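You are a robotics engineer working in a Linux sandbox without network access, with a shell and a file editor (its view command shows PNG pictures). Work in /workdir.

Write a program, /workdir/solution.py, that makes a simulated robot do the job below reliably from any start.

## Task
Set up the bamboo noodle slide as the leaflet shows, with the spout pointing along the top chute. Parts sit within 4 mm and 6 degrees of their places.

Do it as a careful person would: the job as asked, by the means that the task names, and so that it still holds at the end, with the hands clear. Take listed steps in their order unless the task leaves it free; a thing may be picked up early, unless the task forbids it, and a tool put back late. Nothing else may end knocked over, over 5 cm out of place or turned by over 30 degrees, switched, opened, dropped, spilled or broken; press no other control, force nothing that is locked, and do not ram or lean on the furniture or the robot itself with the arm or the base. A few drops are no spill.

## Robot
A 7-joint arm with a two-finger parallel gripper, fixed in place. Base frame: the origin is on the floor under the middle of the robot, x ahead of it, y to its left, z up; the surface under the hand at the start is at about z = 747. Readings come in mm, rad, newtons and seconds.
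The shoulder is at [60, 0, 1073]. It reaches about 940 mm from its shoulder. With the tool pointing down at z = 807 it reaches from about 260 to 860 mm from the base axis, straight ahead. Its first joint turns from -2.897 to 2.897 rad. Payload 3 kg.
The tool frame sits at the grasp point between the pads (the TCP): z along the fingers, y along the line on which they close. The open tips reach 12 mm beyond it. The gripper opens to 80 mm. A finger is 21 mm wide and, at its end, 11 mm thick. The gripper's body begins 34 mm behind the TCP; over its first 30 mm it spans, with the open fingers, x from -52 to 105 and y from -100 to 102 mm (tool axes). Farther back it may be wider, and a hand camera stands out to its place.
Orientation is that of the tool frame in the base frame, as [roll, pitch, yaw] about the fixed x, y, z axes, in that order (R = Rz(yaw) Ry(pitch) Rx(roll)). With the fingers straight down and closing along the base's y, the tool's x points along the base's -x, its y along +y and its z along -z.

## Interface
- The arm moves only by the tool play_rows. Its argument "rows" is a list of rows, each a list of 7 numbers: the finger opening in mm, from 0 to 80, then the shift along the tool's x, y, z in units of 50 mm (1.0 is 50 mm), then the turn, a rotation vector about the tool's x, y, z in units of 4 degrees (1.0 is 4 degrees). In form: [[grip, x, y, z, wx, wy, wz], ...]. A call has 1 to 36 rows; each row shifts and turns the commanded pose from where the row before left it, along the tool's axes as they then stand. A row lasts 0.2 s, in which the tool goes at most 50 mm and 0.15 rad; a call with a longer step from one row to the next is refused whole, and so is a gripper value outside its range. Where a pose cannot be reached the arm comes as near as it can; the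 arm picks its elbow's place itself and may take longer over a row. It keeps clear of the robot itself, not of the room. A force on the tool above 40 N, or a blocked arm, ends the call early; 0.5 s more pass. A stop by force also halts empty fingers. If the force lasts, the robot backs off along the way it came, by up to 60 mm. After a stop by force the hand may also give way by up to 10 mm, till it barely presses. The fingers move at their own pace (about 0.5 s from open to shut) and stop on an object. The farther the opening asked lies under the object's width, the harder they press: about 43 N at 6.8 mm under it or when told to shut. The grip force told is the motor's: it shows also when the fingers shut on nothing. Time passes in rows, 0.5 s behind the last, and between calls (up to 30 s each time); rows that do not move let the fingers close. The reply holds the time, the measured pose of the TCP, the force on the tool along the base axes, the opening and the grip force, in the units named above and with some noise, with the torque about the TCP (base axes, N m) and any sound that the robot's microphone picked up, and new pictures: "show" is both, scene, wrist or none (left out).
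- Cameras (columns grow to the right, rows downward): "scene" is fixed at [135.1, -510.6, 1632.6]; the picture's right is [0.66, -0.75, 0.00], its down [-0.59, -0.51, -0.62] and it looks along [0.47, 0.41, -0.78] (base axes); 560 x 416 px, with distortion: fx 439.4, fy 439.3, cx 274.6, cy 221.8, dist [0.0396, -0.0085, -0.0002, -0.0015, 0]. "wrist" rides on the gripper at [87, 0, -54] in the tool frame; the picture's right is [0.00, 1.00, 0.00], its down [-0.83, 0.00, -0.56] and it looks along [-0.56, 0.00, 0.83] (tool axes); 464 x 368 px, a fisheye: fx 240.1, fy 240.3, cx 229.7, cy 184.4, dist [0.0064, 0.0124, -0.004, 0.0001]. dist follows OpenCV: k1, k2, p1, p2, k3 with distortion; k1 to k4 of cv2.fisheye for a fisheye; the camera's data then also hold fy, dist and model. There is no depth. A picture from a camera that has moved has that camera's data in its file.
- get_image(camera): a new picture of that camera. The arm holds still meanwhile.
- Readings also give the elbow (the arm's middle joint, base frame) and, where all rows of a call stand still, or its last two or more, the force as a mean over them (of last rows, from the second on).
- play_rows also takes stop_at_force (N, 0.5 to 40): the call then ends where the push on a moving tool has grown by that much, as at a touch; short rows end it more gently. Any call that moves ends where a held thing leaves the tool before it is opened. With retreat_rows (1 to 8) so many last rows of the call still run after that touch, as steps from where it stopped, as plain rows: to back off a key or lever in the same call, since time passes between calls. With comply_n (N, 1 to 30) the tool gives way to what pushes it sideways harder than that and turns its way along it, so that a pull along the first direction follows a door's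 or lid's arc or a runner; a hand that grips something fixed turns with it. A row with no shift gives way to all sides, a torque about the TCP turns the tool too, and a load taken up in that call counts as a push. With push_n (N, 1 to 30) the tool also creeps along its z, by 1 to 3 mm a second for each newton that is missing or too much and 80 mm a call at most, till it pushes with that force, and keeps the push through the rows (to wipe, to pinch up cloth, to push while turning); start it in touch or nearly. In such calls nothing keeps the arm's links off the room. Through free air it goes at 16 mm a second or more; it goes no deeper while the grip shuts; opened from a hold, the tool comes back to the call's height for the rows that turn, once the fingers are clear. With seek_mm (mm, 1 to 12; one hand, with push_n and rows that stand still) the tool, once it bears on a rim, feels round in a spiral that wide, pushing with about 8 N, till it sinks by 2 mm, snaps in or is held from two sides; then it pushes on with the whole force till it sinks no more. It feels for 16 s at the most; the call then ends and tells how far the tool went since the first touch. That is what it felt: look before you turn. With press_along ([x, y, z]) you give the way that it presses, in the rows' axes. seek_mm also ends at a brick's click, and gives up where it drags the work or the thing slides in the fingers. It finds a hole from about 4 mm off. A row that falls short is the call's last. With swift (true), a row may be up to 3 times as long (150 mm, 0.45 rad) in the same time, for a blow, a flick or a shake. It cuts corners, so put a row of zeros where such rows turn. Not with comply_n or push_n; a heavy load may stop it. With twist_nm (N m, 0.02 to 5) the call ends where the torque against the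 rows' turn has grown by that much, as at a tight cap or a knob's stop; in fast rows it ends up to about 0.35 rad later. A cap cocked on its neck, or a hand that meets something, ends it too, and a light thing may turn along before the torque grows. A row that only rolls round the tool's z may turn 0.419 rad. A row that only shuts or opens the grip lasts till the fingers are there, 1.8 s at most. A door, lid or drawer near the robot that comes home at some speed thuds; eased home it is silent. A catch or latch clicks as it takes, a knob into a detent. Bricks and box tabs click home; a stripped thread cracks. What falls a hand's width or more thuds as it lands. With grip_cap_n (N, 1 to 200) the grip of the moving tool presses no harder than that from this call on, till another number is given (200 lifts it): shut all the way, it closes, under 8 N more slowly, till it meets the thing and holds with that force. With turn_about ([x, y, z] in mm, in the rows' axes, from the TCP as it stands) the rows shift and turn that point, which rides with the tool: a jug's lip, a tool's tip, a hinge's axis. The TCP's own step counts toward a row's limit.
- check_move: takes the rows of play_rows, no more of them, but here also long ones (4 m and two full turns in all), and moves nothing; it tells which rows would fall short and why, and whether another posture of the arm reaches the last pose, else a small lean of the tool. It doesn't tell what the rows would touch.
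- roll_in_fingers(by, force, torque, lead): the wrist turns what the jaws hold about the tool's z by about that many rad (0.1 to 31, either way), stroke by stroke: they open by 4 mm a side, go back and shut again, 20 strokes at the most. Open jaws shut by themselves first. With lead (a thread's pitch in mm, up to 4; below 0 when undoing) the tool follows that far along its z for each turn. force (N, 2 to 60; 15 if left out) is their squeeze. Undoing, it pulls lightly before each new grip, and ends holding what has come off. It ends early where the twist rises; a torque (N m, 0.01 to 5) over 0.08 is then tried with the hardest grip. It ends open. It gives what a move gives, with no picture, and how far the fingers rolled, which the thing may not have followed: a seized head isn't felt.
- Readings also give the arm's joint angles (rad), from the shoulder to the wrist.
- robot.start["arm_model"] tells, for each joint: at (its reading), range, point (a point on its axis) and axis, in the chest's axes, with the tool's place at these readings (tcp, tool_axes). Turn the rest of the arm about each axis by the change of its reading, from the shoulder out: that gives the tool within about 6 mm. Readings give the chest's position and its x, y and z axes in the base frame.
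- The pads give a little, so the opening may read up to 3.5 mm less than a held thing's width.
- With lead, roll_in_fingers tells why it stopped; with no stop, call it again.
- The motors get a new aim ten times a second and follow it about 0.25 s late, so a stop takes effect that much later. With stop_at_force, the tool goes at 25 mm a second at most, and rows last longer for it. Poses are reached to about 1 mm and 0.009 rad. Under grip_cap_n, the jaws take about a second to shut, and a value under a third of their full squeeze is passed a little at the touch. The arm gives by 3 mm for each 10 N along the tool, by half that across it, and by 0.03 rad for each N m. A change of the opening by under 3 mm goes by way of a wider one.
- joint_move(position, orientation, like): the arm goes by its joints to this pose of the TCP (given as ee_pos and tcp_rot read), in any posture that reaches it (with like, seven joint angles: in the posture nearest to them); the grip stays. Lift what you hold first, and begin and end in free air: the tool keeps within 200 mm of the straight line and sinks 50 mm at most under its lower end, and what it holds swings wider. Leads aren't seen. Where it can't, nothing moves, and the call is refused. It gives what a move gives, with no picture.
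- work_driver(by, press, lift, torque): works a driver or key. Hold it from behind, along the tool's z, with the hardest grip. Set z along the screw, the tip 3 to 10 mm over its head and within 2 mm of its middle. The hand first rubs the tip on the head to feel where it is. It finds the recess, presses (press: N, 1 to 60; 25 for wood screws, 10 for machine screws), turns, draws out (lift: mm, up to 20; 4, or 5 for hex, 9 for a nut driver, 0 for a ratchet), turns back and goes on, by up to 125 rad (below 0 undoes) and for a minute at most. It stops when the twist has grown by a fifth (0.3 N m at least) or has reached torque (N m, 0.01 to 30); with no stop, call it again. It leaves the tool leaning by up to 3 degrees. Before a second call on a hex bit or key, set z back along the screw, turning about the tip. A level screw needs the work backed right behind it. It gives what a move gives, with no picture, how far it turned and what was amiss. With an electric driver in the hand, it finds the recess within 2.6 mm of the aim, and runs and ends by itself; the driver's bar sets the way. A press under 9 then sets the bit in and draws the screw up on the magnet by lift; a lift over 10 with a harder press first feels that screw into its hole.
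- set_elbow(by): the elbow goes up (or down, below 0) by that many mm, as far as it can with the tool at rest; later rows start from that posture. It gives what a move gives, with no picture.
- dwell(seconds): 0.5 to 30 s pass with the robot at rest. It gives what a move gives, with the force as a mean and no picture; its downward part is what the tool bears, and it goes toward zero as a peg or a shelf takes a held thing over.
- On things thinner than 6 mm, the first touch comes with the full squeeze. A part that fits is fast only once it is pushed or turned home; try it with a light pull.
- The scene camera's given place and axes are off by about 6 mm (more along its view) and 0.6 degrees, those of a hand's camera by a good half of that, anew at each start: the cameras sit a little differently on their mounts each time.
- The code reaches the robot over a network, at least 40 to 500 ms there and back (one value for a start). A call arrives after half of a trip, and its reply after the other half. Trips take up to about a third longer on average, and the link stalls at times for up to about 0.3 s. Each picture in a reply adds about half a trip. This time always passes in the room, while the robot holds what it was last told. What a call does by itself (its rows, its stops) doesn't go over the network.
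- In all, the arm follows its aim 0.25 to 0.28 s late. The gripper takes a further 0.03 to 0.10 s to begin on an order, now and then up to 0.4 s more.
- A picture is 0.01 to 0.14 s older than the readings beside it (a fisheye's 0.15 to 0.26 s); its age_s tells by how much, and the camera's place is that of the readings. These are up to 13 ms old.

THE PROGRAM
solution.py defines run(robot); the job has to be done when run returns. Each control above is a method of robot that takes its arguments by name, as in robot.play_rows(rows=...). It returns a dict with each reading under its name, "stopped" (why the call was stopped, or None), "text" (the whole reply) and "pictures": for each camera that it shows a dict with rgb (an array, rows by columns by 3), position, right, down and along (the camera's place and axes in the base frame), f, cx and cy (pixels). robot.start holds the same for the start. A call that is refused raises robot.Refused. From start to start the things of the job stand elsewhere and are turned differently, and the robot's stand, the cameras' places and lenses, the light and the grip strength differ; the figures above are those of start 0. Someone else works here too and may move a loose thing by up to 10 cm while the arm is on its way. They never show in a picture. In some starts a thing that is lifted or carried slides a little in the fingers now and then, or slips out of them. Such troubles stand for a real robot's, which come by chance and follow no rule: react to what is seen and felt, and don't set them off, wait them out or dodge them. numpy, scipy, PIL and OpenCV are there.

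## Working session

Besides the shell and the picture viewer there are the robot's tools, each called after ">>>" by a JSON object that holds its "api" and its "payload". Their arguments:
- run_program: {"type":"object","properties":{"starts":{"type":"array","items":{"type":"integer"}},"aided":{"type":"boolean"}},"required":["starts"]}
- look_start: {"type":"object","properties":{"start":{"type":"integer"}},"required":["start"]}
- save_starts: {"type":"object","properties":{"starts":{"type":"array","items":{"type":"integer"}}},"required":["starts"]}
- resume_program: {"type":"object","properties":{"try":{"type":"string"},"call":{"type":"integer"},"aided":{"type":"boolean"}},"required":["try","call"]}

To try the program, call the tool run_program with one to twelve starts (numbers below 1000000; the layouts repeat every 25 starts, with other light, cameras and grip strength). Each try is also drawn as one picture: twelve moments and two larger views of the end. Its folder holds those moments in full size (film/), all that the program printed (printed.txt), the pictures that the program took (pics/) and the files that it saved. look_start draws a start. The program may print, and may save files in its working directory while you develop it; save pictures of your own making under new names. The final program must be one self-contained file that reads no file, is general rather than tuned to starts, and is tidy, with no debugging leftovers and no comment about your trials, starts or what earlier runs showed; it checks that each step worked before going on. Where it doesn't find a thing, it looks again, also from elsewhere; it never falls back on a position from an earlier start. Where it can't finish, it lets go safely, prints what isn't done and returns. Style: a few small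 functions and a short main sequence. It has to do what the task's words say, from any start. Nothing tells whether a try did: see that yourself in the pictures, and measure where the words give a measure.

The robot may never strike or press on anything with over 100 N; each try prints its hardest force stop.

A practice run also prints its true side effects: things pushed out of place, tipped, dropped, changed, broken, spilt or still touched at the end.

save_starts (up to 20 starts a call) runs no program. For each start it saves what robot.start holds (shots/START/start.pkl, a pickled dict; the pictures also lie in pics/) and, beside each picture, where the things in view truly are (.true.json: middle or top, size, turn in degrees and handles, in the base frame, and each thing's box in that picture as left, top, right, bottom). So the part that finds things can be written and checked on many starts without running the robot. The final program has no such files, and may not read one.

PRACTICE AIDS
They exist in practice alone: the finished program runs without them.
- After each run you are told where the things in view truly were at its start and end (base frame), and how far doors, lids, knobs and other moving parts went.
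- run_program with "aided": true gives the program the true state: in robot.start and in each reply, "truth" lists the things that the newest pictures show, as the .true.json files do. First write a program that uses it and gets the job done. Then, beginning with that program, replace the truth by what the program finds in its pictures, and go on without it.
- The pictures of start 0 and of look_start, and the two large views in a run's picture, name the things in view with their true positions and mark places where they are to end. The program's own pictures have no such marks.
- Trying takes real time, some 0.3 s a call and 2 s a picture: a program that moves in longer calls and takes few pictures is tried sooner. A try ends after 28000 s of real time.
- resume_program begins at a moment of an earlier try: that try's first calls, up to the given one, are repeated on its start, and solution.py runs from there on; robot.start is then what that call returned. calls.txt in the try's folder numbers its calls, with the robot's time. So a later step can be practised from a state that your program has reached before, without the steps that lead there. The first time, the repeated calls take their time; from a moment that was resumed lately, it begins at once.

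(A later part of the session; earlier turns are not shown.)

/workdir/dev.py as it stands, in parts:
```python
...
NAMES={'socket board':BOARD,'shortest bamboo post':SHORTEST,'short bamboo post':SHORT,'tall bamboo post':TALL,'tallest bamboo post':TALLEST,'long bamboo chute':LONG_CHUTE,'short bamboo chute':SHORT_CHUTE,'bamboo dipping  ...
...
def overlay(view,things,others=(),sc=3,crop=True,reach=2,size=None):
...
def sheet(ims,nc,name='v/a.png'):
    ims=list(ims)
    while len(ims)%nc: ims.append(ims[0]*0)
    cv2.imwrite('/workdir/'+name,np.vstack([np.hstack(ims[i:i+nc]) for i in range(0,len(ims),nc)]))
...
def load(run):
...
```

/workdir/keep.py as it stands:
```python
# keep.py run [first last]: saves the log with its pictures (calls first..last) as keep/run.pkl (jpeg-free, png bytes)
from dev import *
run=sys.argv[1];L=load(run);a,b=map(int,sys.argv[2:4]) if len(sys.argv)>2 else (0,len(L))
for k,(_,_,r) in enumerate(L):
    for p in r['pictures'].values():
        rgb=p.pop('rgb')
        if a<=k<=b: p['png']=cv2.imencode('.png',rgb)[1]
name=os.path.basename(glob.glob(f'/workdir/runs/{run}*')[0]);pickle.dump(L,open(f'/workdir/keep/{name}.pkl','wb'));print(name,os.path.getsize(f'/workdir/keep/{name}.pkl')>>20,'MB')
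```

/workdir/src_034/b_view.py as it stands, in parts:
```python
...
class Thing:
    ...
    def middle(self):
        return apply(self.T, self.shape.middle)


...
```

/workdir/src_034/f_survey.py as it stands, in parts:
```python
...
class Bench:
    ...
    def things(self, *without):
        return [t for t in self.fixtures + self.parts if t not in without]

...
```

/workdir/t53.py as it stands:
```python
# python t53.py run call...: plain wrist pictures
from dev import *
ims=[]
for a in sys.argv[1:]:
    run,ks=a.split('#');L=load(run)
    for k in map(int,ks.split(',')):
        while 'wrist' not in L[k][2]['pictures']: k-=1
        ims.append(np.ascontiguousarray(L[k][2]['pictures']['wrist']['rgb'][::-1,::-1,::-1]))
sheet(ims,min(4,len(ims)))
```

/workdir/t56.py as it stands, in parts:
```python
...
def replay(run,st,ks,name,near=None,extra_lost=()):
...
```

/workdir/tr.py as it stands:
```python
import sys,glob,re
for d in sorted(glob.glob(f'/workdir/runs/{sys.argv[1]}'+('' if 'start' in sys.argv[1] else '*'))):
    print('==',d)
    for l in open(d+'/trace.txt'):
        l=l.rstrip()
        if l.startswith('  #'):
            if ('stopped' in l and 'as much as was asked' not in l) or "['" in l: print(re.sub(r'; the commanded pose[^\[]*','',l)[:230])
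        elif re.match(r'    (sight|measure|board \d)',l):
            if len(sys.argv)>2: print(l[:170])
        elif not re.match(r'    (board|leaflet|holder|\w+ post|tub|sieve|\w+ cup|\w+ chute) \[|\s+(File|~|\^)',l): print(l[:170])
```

```bash
cd /workdir; python tr.py 034 | grep -v "insert True" | grep -A7 -E "^==|DROP|MISHAP" | grep -v "^--" | grep -v SURVEY | cut -c1-190 | awk '/^CARRY/ && !/lying/ {n++; if (n>1) next} !/^CARRY/ {n=0} {print}' | head -230
```

```text
== /workdir/runs/034_start100
CARRY #22 tub [294 -70   0] to [-125  -55    8] gap 29 pick [-5. -0.] place [ 1. -0.] cost 0.0
DROP dipping cup 4 of 14 foot height 94
MISHAP dropped on purpose (last fit 0.87/166)
FIND #79 dipping cup found [364  43   0] est-true [-0.9  1.3 -0. ] tilt 0.0/0
CARRY #79 dipping cup [364  43   0] to [60  3  8] gap 17 pick [ -0. -12.] place [-14. -12.] cost 0.6
DROP dipping cup 12 of 12 foot height 91
MISHAP dropped on purpose (last fit 0.85/162)
FIND #96 dipping cup found [60  2  8] est-true [-0.6  1.9  0.1] tilt 0.0/0
CARRY #96 shortest post [233 186   0] to [-20 -70   8] gap 9 pick [-23.  -0.] place [47. -0.] cost 0.0
DROP short post 17 of 29 foot height 99
MISHAP dropped on purpose (last fit 0.70/152)
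FIND #173 short post found [198 229  10] est-true [ 0.2 -0.4 -2.2] tilt 89.2/90
CARRY #173 tallest post [360  81   0] to [ 320 -120    0] gap 30 pick [-0. -0.] place [ 0. -0.] cost 0.0
CARRY #186 short post [198 229  10] lying to [145  65   8] gap 1 pick [-101.  -41.] place [132.  48.] cost 9.8
DROP short chute 16 of 23 foot height 243
  #265 n1  [ 660.8   65.6 1037.8] F [ 0.1  0.  -0.7] w 54.3   ['heard: thud, thud']
MISHAP dropped on purpose (last fit 1.02/179)
FIND #274 short chute found [-109   62   27] est-true [  0.4  18.  -15.1] tilt 23.2/20 yaw 2.0
CARRY #274 short chute [-109   62   27] to [-440    0    0] gap 22 pick [182.  20.] place [139.  12.] cost 7.8
MISHAP the short chute doesn't stand as planned (last fit 0.43/181)
CARRY #294 short chute [-108   52   29] to [-440    0    0] gap 13 pick [184.  25.] place [-49.  24.] cost 9.7
MISHAP the short chute doesn't stand as planned (last fit 0.44/177)
FIND #320 short chute found [-91  60  30] est-true [ -1.4   9.2 -10. ] tilt 9.9/20 yaw 1.0
CARRY #320 short chute [-91  60  30] to [-440    0    0] gap 11 pick [177.   9.] place [139.  -0.] cost 7.2
== /workdir/runs/034_start101
CARRY #22 tub [295  11   0] to [-125  -55    8] gap 27 pick [ 0. -0.] place [7. 0.] cost 0.0
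DROP tub 2 of 16 foot height 92
MISHAP dropped on purpose (last fit 1.01/171)
FIND #39 tub found [289  12   0] est-true [ 0.2 -0.7 -0.2] tilt 0.0/0
CARRY #39 tub [289  12   0] to [-125  -55    8] gap 29 pick [-4. -0.] place [ 8. -0.] cost 0.0
DROP tub 1 of 15 foot height 61
MISHAP dropped on purpose (last fit 0.96/170)
FIND #56 tub found [290  11   0] est-true [ 0.4 -0.7 -0.5] tilt 0.0/0
CARRY #56 tub [290  11   0] to [-125  -55    8] gap 22 pick [  7. -12.] place [  7. -12.] cost 0.6
DROP sieve 2 of 19 foot height 92
  #77 n1  [731.7 246.  884.4] F [0.8 0.2 0.1] w 11.4   ['heard: thud']
MISHAP dropped on purpose (last fit 0.77/270)
FIND #86 sieve found [305 164   0] est-true [ 1.  -0.4 -0.3] tilt 0.0/0
CARRY #86 sieve [305 164   0] to [-125  -55   30] gap 24 pick [-26.  -0.] place [ 7. -0.] cost 0.0
DROP long chute 17 of 24 foot height 242
MISHAP dropped on purpose (last fit 1.02/244)
FIND #265 long chute found [-119   23   33] est-true [-1.2 -1.5 -0.7] tilt 0.0/3 yaw -0.3
CARRY #265 long chute [-119   23   33] to [400 120   0] gap 9 pick [ 56. -23.] place [124. -23.] cost 17.6
MISHAP no room to set the long chute down (last fit 0.76/192)
CARRY #353 long chute [-256   41   -1] to [  0  75 158] gap 14 pick [152.  -0.] place [82. -0.] cost 15.0
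== /workdir/runs/034_start102
CARRY #22 tub [315 -59   0] to [-125  -55    8] gap 30 pick [ 2. -0.] place [ 6. -0.] cost 0.0
MISHAP the dipping cup isn't where it was (last fit 0.02/161)
FIND #70 dipping cup found [402  57   0] est-true [-0.4  0.3 -0.1] tilt 0.0/0
CARRY #70 dipping cup [402  57   0] to [60  3  8] gap 18 pick [  4. -12.] place [ 31. -12.] cost 0.6
DROP long chute 14 of 28 foot height 243
MISHAP dropped on purpose (last fit 1.01/254)
FIND #223 long chute found [-300   59   30] est-true [-0.9  0.1 -0.1] tilt 23.4/23 yaw 0.3
CARRY #223 long chute [-300   59   30] to [ 40 -70  66] gap 10 pick [ 4. -7.] place [89. 12.] cost 10.6
  #243 n4  [ 64.6 681.1 826.1] F [-0.2  0.   0.2] w 0.0  stopped in row 4: the held thing left the tool
MISHAP stopped in row 4: the held thing left the tool; the commanded pose is now the measured one (last fit 1.01/215)
FIND #250 short chute found [-387  -48   -1] est-true [-0.5  0.4 -1.1] tilt 0.0/0 yaw 0.2
CARRY #250 short chute [-387  -48   -1] to [145  25 112] gap 26 pick [134. -12.] place [  9. -12.] cost 0.6
  #257 n31  [ 134.   662.5 1039.1] F [2.  0.9 0.1] w 0.0  stopped in row 12: the held thing left the tool['heard: thud']
MISHAP stopped in row 12: the held thing left the tool; the commanded pose is now the measured one (last fit 1.02/163)
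FIND #264 short chute found [-354  -54   -1] est-true [-0.1  1.1 -1.4] tilt 0.0/0 yaw 0.1
CARRY #264 short chute [-354  -54   -1] to [145  25 112] gap 30 pick [16. -0.] place [189.  -0.] cost 0.0
DROP short chute 6 of 24 foot height 212
  #272 n1  [  80.4  654.4 1008.8] F [ 0.3 -0.6  0.1] w 54.1   ['heard: thud']
MISHAP dropped on purpose (last fit 0.97/213)
FIND #281 short chute found [-356  -56   -1] est-true [-0.6  0.6 -1.2] tilt 0.0/0 yaw 0.4
CARRY #281 short chute [-356  -56   -1] to [145  25 112] gap 26 pick [16. 12.] place [189.  12.] cost 0.6
DROP short chute 15 of 24 foot height 242
MISHAP dropped on purpose (last fit 0.92/213)
FIND #298 short chute found [-79  26  46] est-true [-0.8  0.1 -1.1] tilt 21.1/21 yaw -0.3
CARRY #298 short chute [-79  26  46] to [400   0   0] gap 6 pick [-99. -15.] place [-84. -33.] cost 11.8
MISHAP stopped in row 9: the force on the tool changed by as much as was asked; the commanded pose now lies on the row's line, as far along as the tool got (last fit 0.95
CARRY #319 short chute [-79  26  47] to [400   0   0] gap 6 pick [-98. -15.] place [-84. -33.] cost 15.8
MISHAP stopped in row 9: the force on the tool changed by as much as was asked; the commanded pose now lies on the row's line, as far along as the tool got (last fit 0.93
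CARRY #340 short chute [-79  27  47] to [400   0   0] gap 6 pick [-98. -15.] place [-84. -33.] cost 19.8
DROP short chute 11 of 21 foot height 242
MISHAP dropped on purpose (last fit 0.84/164)
FIND #358 short chute found [ 95  -1 107] est-true [-2.   0.4 -1. ] tilt 168.8/166 yaw -0.0
== /workdir/runs/034_start103
CARRY #22 tub [300 -85   0] to [-125  -55    8] gap 25 pick [4. 0.] place [7. 0.] cost 0.0
DROP sieve 13 of 19 foot height 89
MISHAP dropped on purpose (last fit 0.87/266)
FIND #52 sieve found [31 10 25] est-true [ 2.2 -0.3 -0.7] tilt 0.0/0
CARRY #52 sieve [31 10 25] to [-125  -55   30] gap 25 pick [ 2. -0.] place [ 7. -0.] cost 0.0
DROP short post 3 of 8 foot height 91
MISHAP dropped on purpose (last fit 0.76/154)
FIND #139 short post found [188 143  38] est-true [ 0.4 -0.6 -0.7] tilt 90.0/90
CARRY #139 short post [188 143  38] lying to [347  24  13] gap 17 pick [-3. -0.] place [91. -0.] cost 4.4
FIND #159 short post found [349  23  11] est-true [ 1.3 -0.5 -1.3] tilt 89.6/90
CARRY #159 short post [349  23  11] lying to [145 -15   8] gap 10 pick [-87. -46.] place [131.  44.] cost 8.3
CARRY #174 tallest post [-19 189   4] to [360   0   0] gap 30 pick [-3.  0.] place [ 0. -0.] cost 0.0
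== /workdir/runs/034_start104
CARRY #22 tub [309 -85   0] to [-125  -55    8] gap 29 pick [  3. -12.] place [  7. -12.] cost 0.6
DROP dipping cup 20 of 22 foot height 92
MISHAP dropped on purpose (last fit 0.87/165)
FIND #65 dipping cup found [ 5 16 26] est-true [ 0.2 -0.8  0.1] tilt 0.0/0
CARRY #65 dipping cup [ 5 16 26] to [-20   3   8] gap 19 pick [  5. -12.] place [-23. -12.] cost 0.6
  #85 n16  [489.2 276.5 883.8] F [-0.1  0.5 -0.2] w 0.0  stopped in row 11: the held thing left the tool['heard: thud']
MISHAP stopped in row 11: the held thing left the tool; the commanded pose is now the measured one (last fit 0.90/165)
FIND #92 dipping cup found [374  75   0] est-true [ 0.3 -0.8 -0.3] tilt 0.0/0
CARRY #92 dipping cup [374  75   0] to [60  3  8] gap 18 pick [  2. -12.] place [ 26. -12.] cost 0.6
  #99 n13  [498.8 276.3 884.7] F [-0.1 -0.2  0.2] w 0.0  stopped in row 8: the held thing left the tool
MISHAP stopped in row 8: the held thing left the tool; the commanded pose is now the measured one (last fit 0.81/162)
FIND #106 dipping cup found [381  76  -1] est-true [ 0.5 -1.5 -0.4] tilt 0.0/0
CARRY #106 dipping cup [381  76  -1] to [60  3  8] gap 24 pick [42. 12.] place [126.  12.] cost 0.6
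DROP short post 8 of 8 foot height 92
MISHAP dropped on purpose (last fit 0.77/156)
FIND #164 short post found [145 -20  36] est-true [ 0.1  0.2 -2.2] tilt 89.6/90
CARRY #164 short post [145 -20  36] lying to [335  28  13] gap 15 pick [4. 0.] place [ 0. -0.] cost 6.0
DROP short post 3 of 9 foot height 106
MISHAP dropped on purpose (last fit 0.69/113)
FIND #181 short post found [168 -10  38] est-true [-0.4 -0.7 -0.8] tilt 89.5/90
CARRY #181 short post [168 -10  38] lying to [145 -15   8] gap 14 pick [  3. -49.] place [137.  40.] cost 6.8
CARRY #194 tallest post [-62 176   4] to [360  80   0] gap 30 pick [6. 0.] place [ 0. -0.] cost 0.0
DROP tallest post 21 of 21 foot height 192
  #256 n1  [ 202.3  575.6 1127.5] F [0.  0.3 0.4] w 32.8   ['heard: thud']
MISHAP dropped on purpose (last fit 0.71/238)
FIND #265 tallest post found [-160  118   39] est-true [ 0.8 -0.4 -0.7] tilt 97.9/98
CARRY #265 tallest post [-160  118   39] lying to [309  25  13] gap 9 pick [29. -8.] place [-32.  -0.] cost 7.2
FIND #284 tallest post found [306  23  13] est-true [ 0.4 -1.3 -0.6] tilt 90.3/90
CARRY #284 tallest post [306  23  13] lying to [-170   75    8] gap 10 pick [-27. -36.] place [135.  54.] cost 9.8
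CARRY #298 long chute [-395   12    0] to [ 40 -70  66] gap 30 pick [145. -12.] place [ 90. -12.] cost 5.6
== /workdir/runs/034_start105
CARRY #22 tub [314 -82   0] to [-125  -55    8] gap 22 pick [  3. -12.] place [  6. -12.] cost 0.6
DROP dipping cup 13 of 15 foot height 92
MISHAP dropped on purpose (last fit 0.88/165)
FIND #78 dipping cup found [113  31  25] est-true [-0.6 -0.3 -0.4] tilt 0.0/0
CARRY #78 dipping cup [113  31  25] to [60  3  8] gap 18 pick [  4. -12.] place [ 26. -12.] cost 0.6
DROP long chute 28 of 28 foot height 241
  #217 n1  [ 269.2  303.6 1040.6] F [ 0.9  0.  -0.1] w 57.0   ['heard: thud']
MISHAP dropped on purpose (last fit 1.00/176)
FIND #226 long chute found [ 41 -69  65] est-true [-1.1  0.3 -0.6] tilt 0.0/0 yaw -0.5
CARRY #226 short chute [-351    5    0] to [145  25 112] gap 28 pick [-39.  -0.] place [ 6. -0.] cost 0.0
DROP short chute 3 of 24 foot height 119
  #234 n1  [ -6.  654.3 915.9] F [-0.1  0.6  0.2] w 54.1   ['heard: thud']
MISHAP dropped on purpose (last fit 0.98/215)
FIND #243 short chute found [-351    3   -1] est-true [-1.8 -0.2 -1.4] tilt 0.0/0 yaw 0.1
CARRY #243 short chute [-351    3   -1] to [145  25 112] gap 24 pick [-40. -12.] place [  6. -12.] cost 0.6
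DROP short chute 13 of 24 foot height 242
MISHAP dropped on purpose (last fit 0.96/163)
FIND #260 short chute found [-139   72   65] est-true [-2.7  0.2  0.1] tilt 77.4/78 yaw -0.3
CARRY #260 long chute [ 41 -69  65] to [400  80   0] gap 30 pick [ 82. -12.] place [  0. -12.] cost 0.6
CARRY #286 short chute [-139   72   65] lying to [-380  -61   25] gap 20 pick [ 43. -13.] place [88. -0.] cost 0.0
FIND #305 short chute found [-380  -60   24] est-true [-0.6 -0.8 -0.6] tilt 90.1/90 yaw 0.1
CARRY #305 short chute [-380  -60   24] lying to [-400    0    0] gap 7 pick [89. 41.] place [ 88. -50.] cost 2.0
    insert False [-3.1  0.3 10.3]
MISHAP stopped in row 4: the held thing left the tool; the commanded pose is now the measured one (last fit 1.01/275)
FIND #353 long chute found [-248   36   -1] est-true [-0.9 -0.1 -0.5] tilt 0.0/0 yaw 0.2
CARRY #353 long chute [-248   36   -1] to [ 40 -70  66] gap 15 pick [-37.  -0.] place [92. -0.] cost 7.2
== /workdir/runs/034_start106
CARRY #22 tub [274 -88   0] to [-125  -55    8] gap 30 pick [-3. -0.] place [-0.  0.] cost 0.0
DROP sieve 3 of 17 foot height 94
  #43 n1  [641.9 202.3 886.7] F [ 0.1 -0.7  0.8] w 10.4   ['heard: thud']
MISHAP dropped on purpose (last fit 0.88/260)
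FIND #52 sieve found [255  96  -1] est-true [ 0.5  0.7 -0.6] tilt 0.0/0
CARRY #52 sieve [255  96  -1] to [-125  -55   30] gap 23 pick [14. -0.] place [ 9. -0.] cost 0.0
DROP short post 3 of 8 foot height 90
MISHAP dropped on purpose (last fit 0.63/158)
FIND #148 short post found [157 153  38] est-true [ 0.6  0.5 -1.3] tilt 90.7/90
CARRY #148 short post [157 153  38] lying to [-311  337   13] gap 9 pick [15. 15.] place [-31.  14.] cost 6.8
  #160 n5  [329.  771.5 787.3] F [2.  0.  0.3] w 24.4 pic81  ['out of reach, approached as far as the arm can: row 1 (row 1: the arm is stretched; short by 2.0 mm and 0.052 rad)']
FIND #166 short post found [-311  347    1] est-true [  6.1  11.1 -16.4] tilt 93.9/90
== /workdir/runs/034_start107
CARRY #22 tub [309 -83   0] to [-125  -55    8] gap 27 pick [-1. -0.] place [3. 0.] cost 0.0
MISHAP the dipping cup isn't where it was (last fit 0.02/161)
FIND #57 dipping cup found [516 -21  -1] est-true [-0.1  0.4 -0.4] tilt 0.0/0
CARRY #57 dipping cup [516 -21  -1] to [-20   3   8] gap 19 pick [  5. -12.] place [-20. -12.] cost 0.6
DROP short post 21 of 29 foot height 102
MISHAP dropped on purpose (last fit 0.61/153)
FIND #169 short post found [372 216  11] est-true [-22.9  -1.4  16.2] tilt 71.8/90
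CARRY #169 short post [372 216  11] lying to [541  15  13] gap 10 pick [30. -6.] place [62. 14.] cost 6.8
MISHAP the short post isn't where it was (last fit 0.15/172)
FIND #178 short post found [361 231  11] est-true [-0.2 -0.3 -1.4] tilt 89.7/90
FIND #184 tallest post found [355  -4  -1] est-true [ 0.7  2.3 -0.9] tilt 0.0/0
CARRY #184 tallest post [355  -4  -1] to [-80 360   0] gap 30 pick [137.  47.] place [ 0. 47.] cost 9.4
CARRY #200 short post [362 231  11] lying to [335 -52  13] gap 11 pick [46. -0.] place [180.  -0.] cost 5.2
FIND #219 short post found [335 -53  14] est-true [-0.3  0.3  0.1] tilt 90.4/90
CARRY #219 short post [335 -53  14] lying to [145  65   8] gap 9 pick [  0. -36.] place [136.  54.] cost 9.8
    insert False [ 0.1  0.5 16.3]
DROP short chute 5 of 23 foot height 181
  #342 n1  [123.1 683.1 976.1] F [-0.1  0.5 -0.4] w 54.2   ['heard: thud']
MISHAP dropped on purpose (last fit 0.88/176)
FIND #351 short chute found [-333   -3   -1] est-true [-0.7 -0.4 -1.2] tilt 0.0/0 yaw 0.4
CARRY #351 short chute [-333   -3   -1] to [145  25 112] gap 28 pick [-35.  -0.] place [ 6. -0.] cost 3.0
DROP short chute 3 of 23 foot height 120
  #359 n1  [140.5 699.  916.5] F [-0.5 -0.3  0.3] w 54.2   ['heard: thud']
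MISHAP dropped on purpose (last fit 0.94/175)
FIND #368 short chute found [-334   -4   -1] est-true [-1.3 -0.2 -1.5] tilt 0.0/0 yaw 0.4
CARRY #368 short chute [-334   -4   -1] to [145  25 112] gap 14 pick [-35. -12.] place [  6. -12.] cost 0.6
DROP short chute 4 of 23 foot height 150
  #376 n1  [139.2 700.3 946.2] F [0.8 0.7 0.1] w 54.1   ['heard: thud']
MISHAP dropped on purpose (last fit 0.98/151)
FIND #385 short chute found [-335   -3   -1] est-true [-1.1 -0.2 -1. ] tilt 0.0/0 yaw -0.4
CARRY #385 short chute [-335   -3   -1] to [145  25 112] gap 17 pick [-35.  12.] place [ 6. 12.] cost 0.6
== /workdir/runs/034_start108
CARRY #22 tub [285 -55   0] to [-125  -55    8] gap 27 pick [-3. -0.] place [ 3. -0.] cost 0.0
DROP long chute 15 of 25 foot height 243
  #194 n1  [ 188.2  652.4 1035.7] F [-0.7  0.2  0. ] w 54.6   ['heard: thud']
MISHAP dropped on purpose (last fit 0.99/156)
FIND #203 long chute found [-264    1   -1] est-true [ 0.6 -1.6 -0.8] tilt 0.0/0 yaw -0.1
FIND #209 long chute found [-288   47   23] est-true [-0.9 -0.9 -0.6] tilt 5.5/6 yaw -0.5
CARRY #209 long chute [-288   47   23] to [ 40 -70  66] gap 17 pick [97. -7.] place [ 91. -12.] cost 5.6
DROP long chute 5 of 22 foot height 180
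  #246 n1  [159.1 596.4 980.5] F [-0.1  0.2  0.5] w 57.3   ['heard: thud']
MISHAP dropped on purpose (last fit 1.00/168)
FIND #255 long chute found [-263    2   -1] est-true [-0.2 -1.2 -0.5] tilt 0.0/0 yaw -0.1
CARRY #255 long chute [-263    2   -1] to [  0  75 158] gap 12 pick [163.  -0.] place [81. -0.] cost 12.5
DROP long chute 2 of 22 foot height 90
MISHAP dropped on purpose (last fit 1.02/172)
FIND #273 long chute found [-262    1   -1] est-true [ 0.6 -1.4 -0.5] tilt 0.0/0 yaw 0.3
CARRY #273 long chute [-262    1   -1] to [  0  75 158] gap 11 pick [-18. -12.] place [-102.  -12.] cost 9.6
DROP long chute 16 of 22 foot height 242
  #281 n1  [ 296.7  566.8 1041.1] F [ 0.6 -0.3 -0.8] w 57.2   ['heard: thud']
MISHAP dropped on purpose (last fit 1.00/168)
FIND #290 long chute found [-86  92  48] est-true [ 1.1 -1.8  0.1] tilt 88.6/88 yaw -0.4
CARRY #290 short chute [145  25 112] to [-400    0    0] gap 26 pick [  6. -12.] place [-90. -12.] cost 0.6
CARRY #316 long chute [-87  93  48] lying to [414  55  25] gap 30 pick [145.  17.] place [-1. 14.] cost 4.8
FIND #335 long chute found [415  52  25] est-true [-1.7 -1.8 -0.3] tilt 90.3/90 yaw 0.2
CARRY #335 long chute [415  52  25] lying to [400  80   0] gap 7 pick [89. 41.] place [-88. -50.] cost 2.0
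CARRY #350 short chute [-400   -2    0] to [-400  120    0] gap 22 pick [ 86. -12.] place [132. -12.] cost 5.6
MISHAP stopped in row 8: the held thing left the tool; the commanded pose is now the measured one (last fit 0.93/174)
FIND #376 short chute found [-281   86   52] est-true [-1.2 -1.7 -0.1] tilt 176.6/177 yaw 0.1
== /workdir/runs/034_start109
CARRY #22 tub [319 -71   0] to [-125  -55    8] gap 30 pick [-3. -0.] place [5. 0.] cost 0.0
DROP tallest post 10 of 19 foot height 95
MISHAP dropped on purpose (last fit 0.72/222)
FIND #111 tallest post found [146  50  42] est-true [-0.6  1.5 -1. ] tilt 93.7/94
FIND #117 short post found [177 173   6] est-true [-1.1  0.6 -0.3] tilt 13.2/13
CARRY #117 tallest post [146  50  42] lying to [505 -95  13] gap 17 pick [15. -4.] place [125.  -0.] cost 8.7
```

```bash
cd /workdir; for r in 102 106 108; do ls runs/034_start$r/state* | sort -V | tail -2; done; python keep.py 034_start102 290 360; python keep.py 034_start106 140 170; python keep.py 034_start108 360 380; python keep.py 034_start100 265 335;  python keep.py 034_start107 160 180; python t53.py 034_start102#354,356,358,298 034_start106#148,162,164,166 034_start108#372,374,376 034_start100#274
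```

```text
runs/034_start102/state352.pkl
runs/034_start102/state358.pkl
runs/034_start106/state164.pkl
runs/034_start106/state166.pkl
runs/034_start108/state372.pkl
runs/034_start108/state376.pkl
034_start102 9 MB
034_start106 3 MB
034_start108 3 MB
034_start100 9 MB
034_start107 3 MB
```

View /workdir/v/a.png

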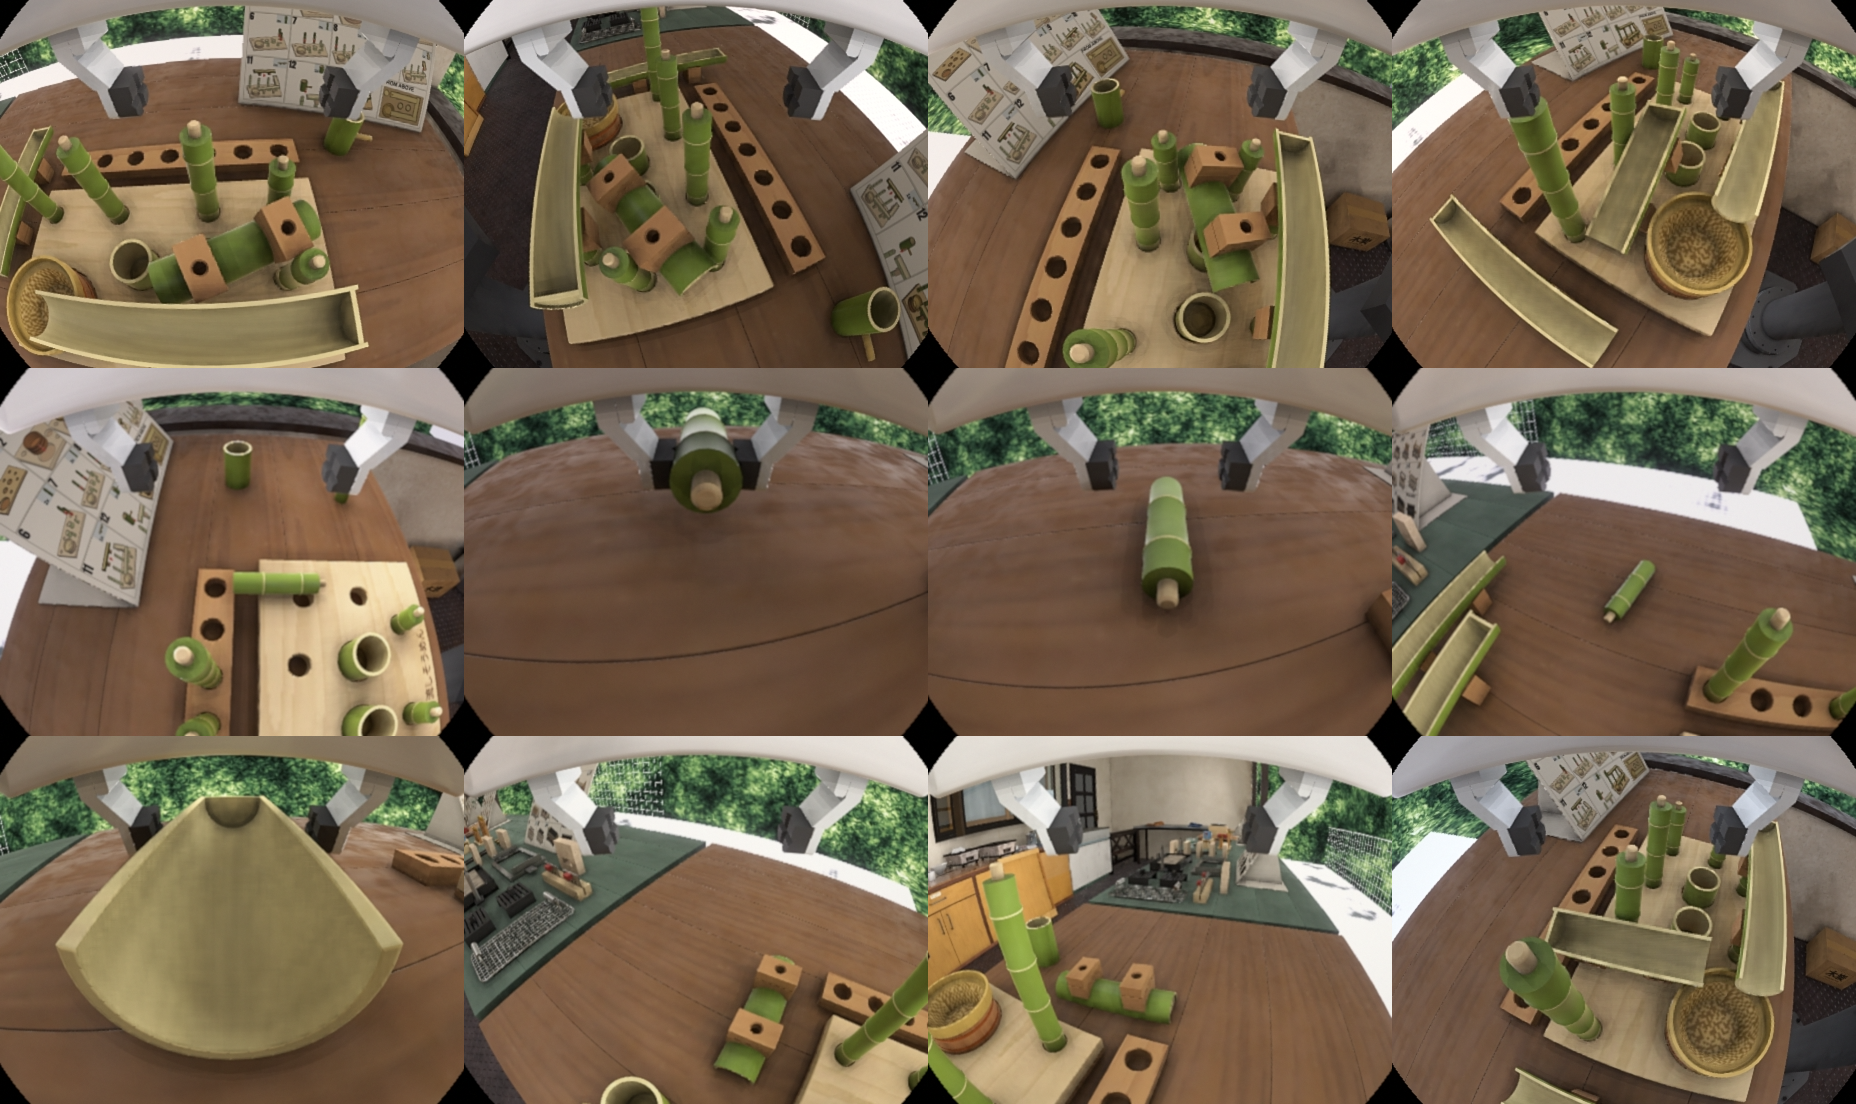

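```bash
cd /workdir; cat t56.py; sed -n '/DROP short chute/,/CARRY #294/p' runs/034_start100/trace.txt | cut -c1-150 | head -40; sed -n '/CARRY #148/,$p' runs/034_start106/trace.txt | cut -c1-170; sed -n '/DROP short post/,/CARRY #169/p' runs/034_start107/trace.txt | cut -c1-150
```

```text
# replay find_near offline: run state views name
from dev import *
def replay(run,st,ks,name,near=None,extra_lost=()):
    L=load(run);bench,cam=state(f'{run}/state{st}')
    views=[View(L[k][2],'wrist',cam) for k in ks]
    c=[t for t in bench.parts if t.shape.name==name]
    part=c[0] if near is None else min(c,key=lambda t:norm(apply(inv(bench.board.T),t.T[:3,3])-near))
    bench.lost=[part]
    import dev;dev.look_at=lambda *a,**k:views
    t=time.time();r=find_near(None,bench,part,part.middle())
    print(run,name,r,apply(inv(bench.board.T),part.T[:3,3]),'tilt',np.degrees(np.arccos(part.T[2,2])).round(1),'lost',[t.shape.name for t in bench.lost],round(time.time()-t,1),'s')
    f=fit(part,views,bench.things(part),LEANING,(2,1));print(f.support,f.count)
    return bench,part,views
if __name__=='__main__':
    ims=[]
    for a in [('029_start108',170,(172,174,176),'tallest post'),('029_start106',119,(121,123,125),'short post',(-9,175,4)),('029_start112',307,(309,311,313),'short chute')]:
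        bench,part,views=replay(*a)
        ims+=[overlay(v,[part],bench.things(),size=(420,330)) for v in views]
        if not bench.lost:
            t=time.time();m=next_move(bench);print('next',m.part.shape.name,m.gap,np.degrees(polar(m.pick)[3:]),apply(inv(bench.board.T),m.target[:3,3]),time.time()-t)
    sheet(ims,3)
DROP short chute 16 of 23 foot height 243
  #265 n1  [ 660.8   65.6 1037.8] F [ 0.1  0.  -0.7] w 54.3   ['heard: thud, thud']
  #266 n2  [ 660.8   65.6 1037.8] F [-0.4 -0.3 -0.5] w 54.3   
  #267 n1  [ 660.8   65.6 1037.8] F [-0.5  0.1 -0.1] w 0.3   
MISHAP dropped on purpose (last fit 1.02/179)
  #268 n5  [ 660.4   63.7 1076.4] F [-0.2 -0.6 -0.4] w 0.3   
  #269 n4  [614.4  58.4 986.6] F [0.3 0.1 0.7] w 79.8   
  #270 n3  [614.7  61.1 986.5] F [ 0.7 -0.1  0.7] w 79.8 pic130  
  #271 n12  [653.   22.3 987. ] F [ 0.3 -0.1  0.8] w 79.8   
  #272 n3  [653.1  22.4 987.7] F [-0.5 -0.4 -0.9] w 79.8 pic131  
  #273 n22  [644.3 108.8 986.2] F [-0.3 -1.1 -0.2] w 79.8   
  #274 n3  [644.  108.7 987.2] F [ 0.4 -1.3  0.5] w 79.8 pic132  
    board 0.71/483 [ 0.2 -0.1 -0.7  0.1  0.1  0.1] est-true [-0.2  1.6 -0.7] tilt 0.0/0 yaw -0.1
FIND #274 short chute found [-109   62   27] est-true [  0.4  18.  -15.1] tilt 23.2/20 yaw 2.0
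CARRY #274 short chute [-109   62   27] to [-440    0    0] gap 22 pick [182.  20.] place [139.  12.] cost 7.8
  #275 n36  [595.9  64.9 948.7] F [0.3 0.1 0. ] w 70.0   
  #276 n7  [734.6  78.1 946.3] F [-0.5 -0.1  0.4] w 70.0   
  #277 n5  [730.8  76.6 863.7] F [0.  0.  0.3] w 70.0 pic133  
    sight 0.43/181 est-true [-10.   16.9 -13.3] tilt 21.4/20 yaw 179.5
MISHAP the short chute doesn't stand as planned (last fit 0.43/181)
  #278 n5  [731.4  62.1 901. ] F [-0.3 -0.3  0. ] w 70.0   
  #279 n31  [ 579.9  388.4 1045. ] F [-0.2  0.9 -0.1] w 79.9   
  #280 n3  [ 580.1  386.4 1047.3] F [ 1.   0.2 -0.4] w 79.9 pic134  
  #281 n10  [ 702.7  380.8 1046.4] F [ 0.3 -0.9 -0.4] w 79.9   
  #282 n3  [ 703.3  380.1 1047.6] F [ 0.1  0.3 -0.1] w 79.9 pic135  
  #283 n19  [ 700.3  327.8 1048.1] F [-0.7  0.5 -0.1] w 79.9   
  #284 n3  [ 700.8  329.1 1046.8] F [-0.1  0.5 -0.4] w 79.9 pic136  
  #285 n9  [ 738.6   92.3 1048.8] F [-0.5  0.3 -0.8] w 79.9   
  #286 n3  [ 739.    92.1 1047.3] F [ 0.4  0.2 -0.4] w 79.9 pic137  
  #287 n8  [ 771.5 -125.9 1045.8] F [-0.1  0.3  0.7] w 79.9   
  #288 n3  [ 771.  -119.7 1046.9] F [-0.5 -0.4  1.7] w 79.9 pic138  
  #289 n7  [ 738.7  -86.6 1047.9] F [ 0.7  0.7 -0.3] w 79.9   
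  #290 n3  [ 738.7  -89.2 1046.9] F [-0.6 -0.2  1.6] w 79.9 pic139  
  #291 n11  [ 704.6 -324.6 1047.7] F [-0.4 -1.   0. ] w 79.9   
  #292 n3  [ 705.2 -326.8 1047.4] F [-0.6  0.5  0. ] w 79.9 pic140  
  #293 n13  [ 569.5 -399.4 1047.5] F [ 0.   0.1 -0.6] w 79.9   
  #294 n3  [ 568.7 -400.3 1047.8] F [ 0.4 -0.2 -0.2] w 79.9 pic141  
    board 0.95/416 [ 0.  -0.2 -0.3 -0.   0.  -0.1] est-true [-0.5  1.5 -0.7] tilt 0.0/0 yaw -0.2
CARRY #294 short chute [-108   52   29] to [-440    0    0] gap 13 pick [184.  25.] place [-49.  24.] cost 9.7
CARRY #148 short post [157 153  38] lying to [-311  337   13] gap 9 pick [15. 15.] place [-31.  14.] cost 6.8
  #149 n15  [534.7 302.2 853.6] F [ 0.7 -0.5 -0.1] w 48.1   
  #150 n3  [534.9 301.8 843.2] F [ 0.2 -0.2  0.4] w 48.1 pic74  
    sight 0.55/173 est-true [ 2.   1.5 -1.8] tilt 89.9/90
  #151 n3  [535.5 301.7 816.8] F [-0.1 -0.1 -0.6] w 48.1 pic75  
    sight 0.54/170 est-true [ 2.8  2.2 -2.2] tilt 89.5/90
  #152 n10 {'stop_at_force': 8} [537.3 303.8 787.8] F [-0.4 -0.1  0.1] w 48.1 pic76  
    sight 0.57/158 est-true [ 2.3  1.3 -1.2] tilt 89.1/90
  #153 n1  [537.3 303.8 787.8] F [0.6 0.5 0.4] w 24.4   
  #154 n4  [537.1 303.7 817. ] F [ 0.3 -0.3  0.2] w 24.4   
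  #155 n21  [333.8 775.1 957.9] F [ 1.6 -0.6 -0.2] w 24.4   
  #156 n2  [333.1 775.3 956.9] F [-0.1 -0.4 -0.5] w 24.4 pic77  
    measure 0.42/147 d [ 1.   0.6 -0.3  0.  -0.5  0.1] est-true [ 1.3  1.  -0.4] tilt 90.5/91
  #157 n10  [333.  775.6 797.9] F [ 0.7  0.7 -1.1] w 24.4 pic78  
    measure 0.40/125 d [ 0.2  0.  -0.1 -0.   0.2 -0. ] est-true [ 1.   1.3 -0.6] tilt 90.1/91
    board 0.00/0 [-0.  0.  0. -0.  0.  0.] est-true [ 0.9  0.8 -0.7] tilt 0.0/0 yaw -0.5
  #158 n3  [332.9 775.4 791.4] F [-0.8  0.4 -0.2] w 24.4 pic79  
    measure 0.41/128 d [ -2.8   0.   -6.3  -0.  -19.1  -0.1] est-true [ 1.2  1.4 14.9] tilt 109.3/91
    board 0.00/0 [-0.  0.  0. -0.  0.  0.] est-true [ 0.9  0.8 -0.7] tilt 0.0/0 yaw -0.5
  #159 n8  [329.  771.5 787.3] F [ 0.1  0.4 -0.1] w 24.4 pic80  
    measure 0.38/148 d [-0.1  0.1  0.4 -0.   0.7  0. ] est-true [ 2.9  2.7 14.5] tilt 99.5/81
    board 0.00/0 [-0.  0.  0. -0.  0.  0.] est-true [ 0.9  0.8 -0.7] tilt 0.0/0 yaw -0.5
  #160 n5  [329.  771.5 787.3] F [2.  0.  0.3] w 24.4 pic81  ['out of reach, approached as far as the arm can: row 1 (row 1: the arm is stretched; short by 2.0 mm and 0.0
    measure 0.38/148 d [ 4.7 -0.1  4.3  0.  18.5  0.2] est-true [ 0.3  0.7 -0.2] tilt 80.9/81
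    board 0.00/0 [-0.  0.  0. -0.  0.  0.] est-true [ 0.9  0.8 -0.7] tilt 0.0/0 yaw -0.5
  #161 n5  [332.8 775.2 786.6] F [ 0.7 -0.3 -0.5] w 24.4 pic82  
    measure 0.40/125 d [-0.3 -0.1  0.3 -0.  -0.1 -0. ] est-true [ 1.   1.1 -0.6] tilt 90.4/91
    board 0.00/0 [-0.  0.  0. -0.  0.  0.] est-true [ 0.9  0.8 -0.7] tilt 0.0/0 yaw -0.5
  #162 n14 {'stop_at_force': 5, 'comply_n': 1.5} [332.6 774.8 761.9] F [-0.2 -0.2  0.6] w 24.4  stopped in row 14: the force on the tool changed by as much as was asked; 
    insert True [ 0.5 -0.6 -0.5]
  #163 n1  [332.6 774.8 761.8] F [-0.1  0.5  0.1] w 47.7   
  #164 n7  [332.7 774.7 816. ] F [-0.4  0.3 -0.6] w 47.7 pic83  
    board 0.00/0 [-0.  0.  0. -0.  0.  0.] est-true [ 0.9  0.8 -0.7] tilt 0.0/0 yaw -0.5
    sight 0.46/175 est-true [ 1.8  2.1 -2.6] tilt 90.0/90
  #165 n7  [305.3 680.4 988.1] F [-1.   0.5 -0.1] w 79.6   
  #166 n3  [305.3 680.3 987.1] F [-0.3  0.4 -0.5] w 79.6 pic84  
    board 0.00/0 [-0.  0.  0. -0.  0.  0.] est-true [ 0.9  0.8 -0.7] tilt 0.0/0 yaw -0.5
FIND #166 short post found [-311  347    1] est-true [  6.1  11.1 -16.4] tilt 93.9/90
  #167 n5  [ 305.9  680.4 1027. ] F [-0.6  0.7  0.2] w 79.6   
DROP short post 21 of 29 foot height 102
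  #160 n1  [501.7 417.1 931.2] F [-0.2 -0.1  0.1] w 33.2   
  #161 n2  [501.7 417.1 931.2] F [-0.5  0.  -0.6] w 33.2   
  #162 n1  [501.7 417.1 931.2] F [-0.2  0.6  1. ] w 0.1   
MISHAP dropped on purpose (last fit 0.61/153)
  #163 n5  [502.1 418.1 970.3] F [ 0.7  0.  -0.7] w 0.1   
  #164 n6  [472.1 402.  987.1] F [ 0.1 -0.4 -0.8] w 80.0   
  #165 n3  [472.1 402.1 986.9] F [ 0.1 -0.9  0.1] w 80.0 pic83  
  #166 n12  [525.6 389.4 986.2] F [ 0.1  0.  -0.7] w 80.0   
  #167 n3  [525.1 389.6 986.4] F [-0.3 -0.1  0.2] w 80.0 pic84  
  #168 n22  [468.6 457.2 986.5] F [-0.2 -0.7 -0.1] w 80.0   
  #169 n3  [467.5 457.4 986.6] F [0.1 0.3 0.3] w 80.0 pic85  
    board 0.92/704 [ 0.5 -0.1  0.1 -0.1  0.2  0. ] est-true [ 0.2  0.7 -0.7] tilt 0.0/0 yaw -0.2
FIND #169 short post found [372 216  11] est-true [-22.9  -1.4  16.2] tilt 71.8/90
CARRY #169 short post [372 216  11] lying to [541  15  13] gap 10 pick [30. -6.] place [62. 14.] cost 6.8
```

```bash
cd /workdir; cat > t65.py <<'E'
from t56 import *
import dev
def truth(run,k,shape):
    return [(t['centre'],t['tilt'],t['yaw']) for t in load(run)[k][2]['truth'] if NAMES.get(t['name']) is shape]
_s=dev.search
def s2(*a,**k):
    f=_s(*a,**k);print('   search',round(f.support,2),f.count,round(f.merit),f.thing and f.thing.middle());return f
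dev.search=s2
ims=[]
for a in [('034_start100',268,(270,272,274),'short chute'),('034_start107',163,(165,167,169),'short post',(100,150,100))]:
    bench,part,views=replay(*a);print(part.middle(),truth(a[0],a[2][-1],part.shape))
    ims+=[overlay(v,[part],bench.things(),size=(600,450)) for v in views]
sheet(ims,3)
E
python t65.py
```

```text
   search 0.14 706 28 [540.01 229.43 796.16]
   search 0.46 543 144 [657.77 100.14 800.68]
034_start100 short chute True [-108.83   61.74   27.2 ] tilt 23.2 lost [] 112.2 s
0.4375709846317651 544
[657.77 100.14 800.68] [([656.0, 82.0, 816.0], 20, -177.0)]
   search 0.18 354 11 [714.89 247.01 803.26]
   search 0.42 363 67 [742.08 292.59 776.16]
034_start107 short post True [371.76 216.17  11.01] tilt 71.8 lost [] 22.0 s
0.42272742865006396 363
[742.08 292.59 776.16] [([765.0, 294.0, 760.0], 90, -22.0), ([458.0, 340.0, 813.0], 0, -8.0)]
```

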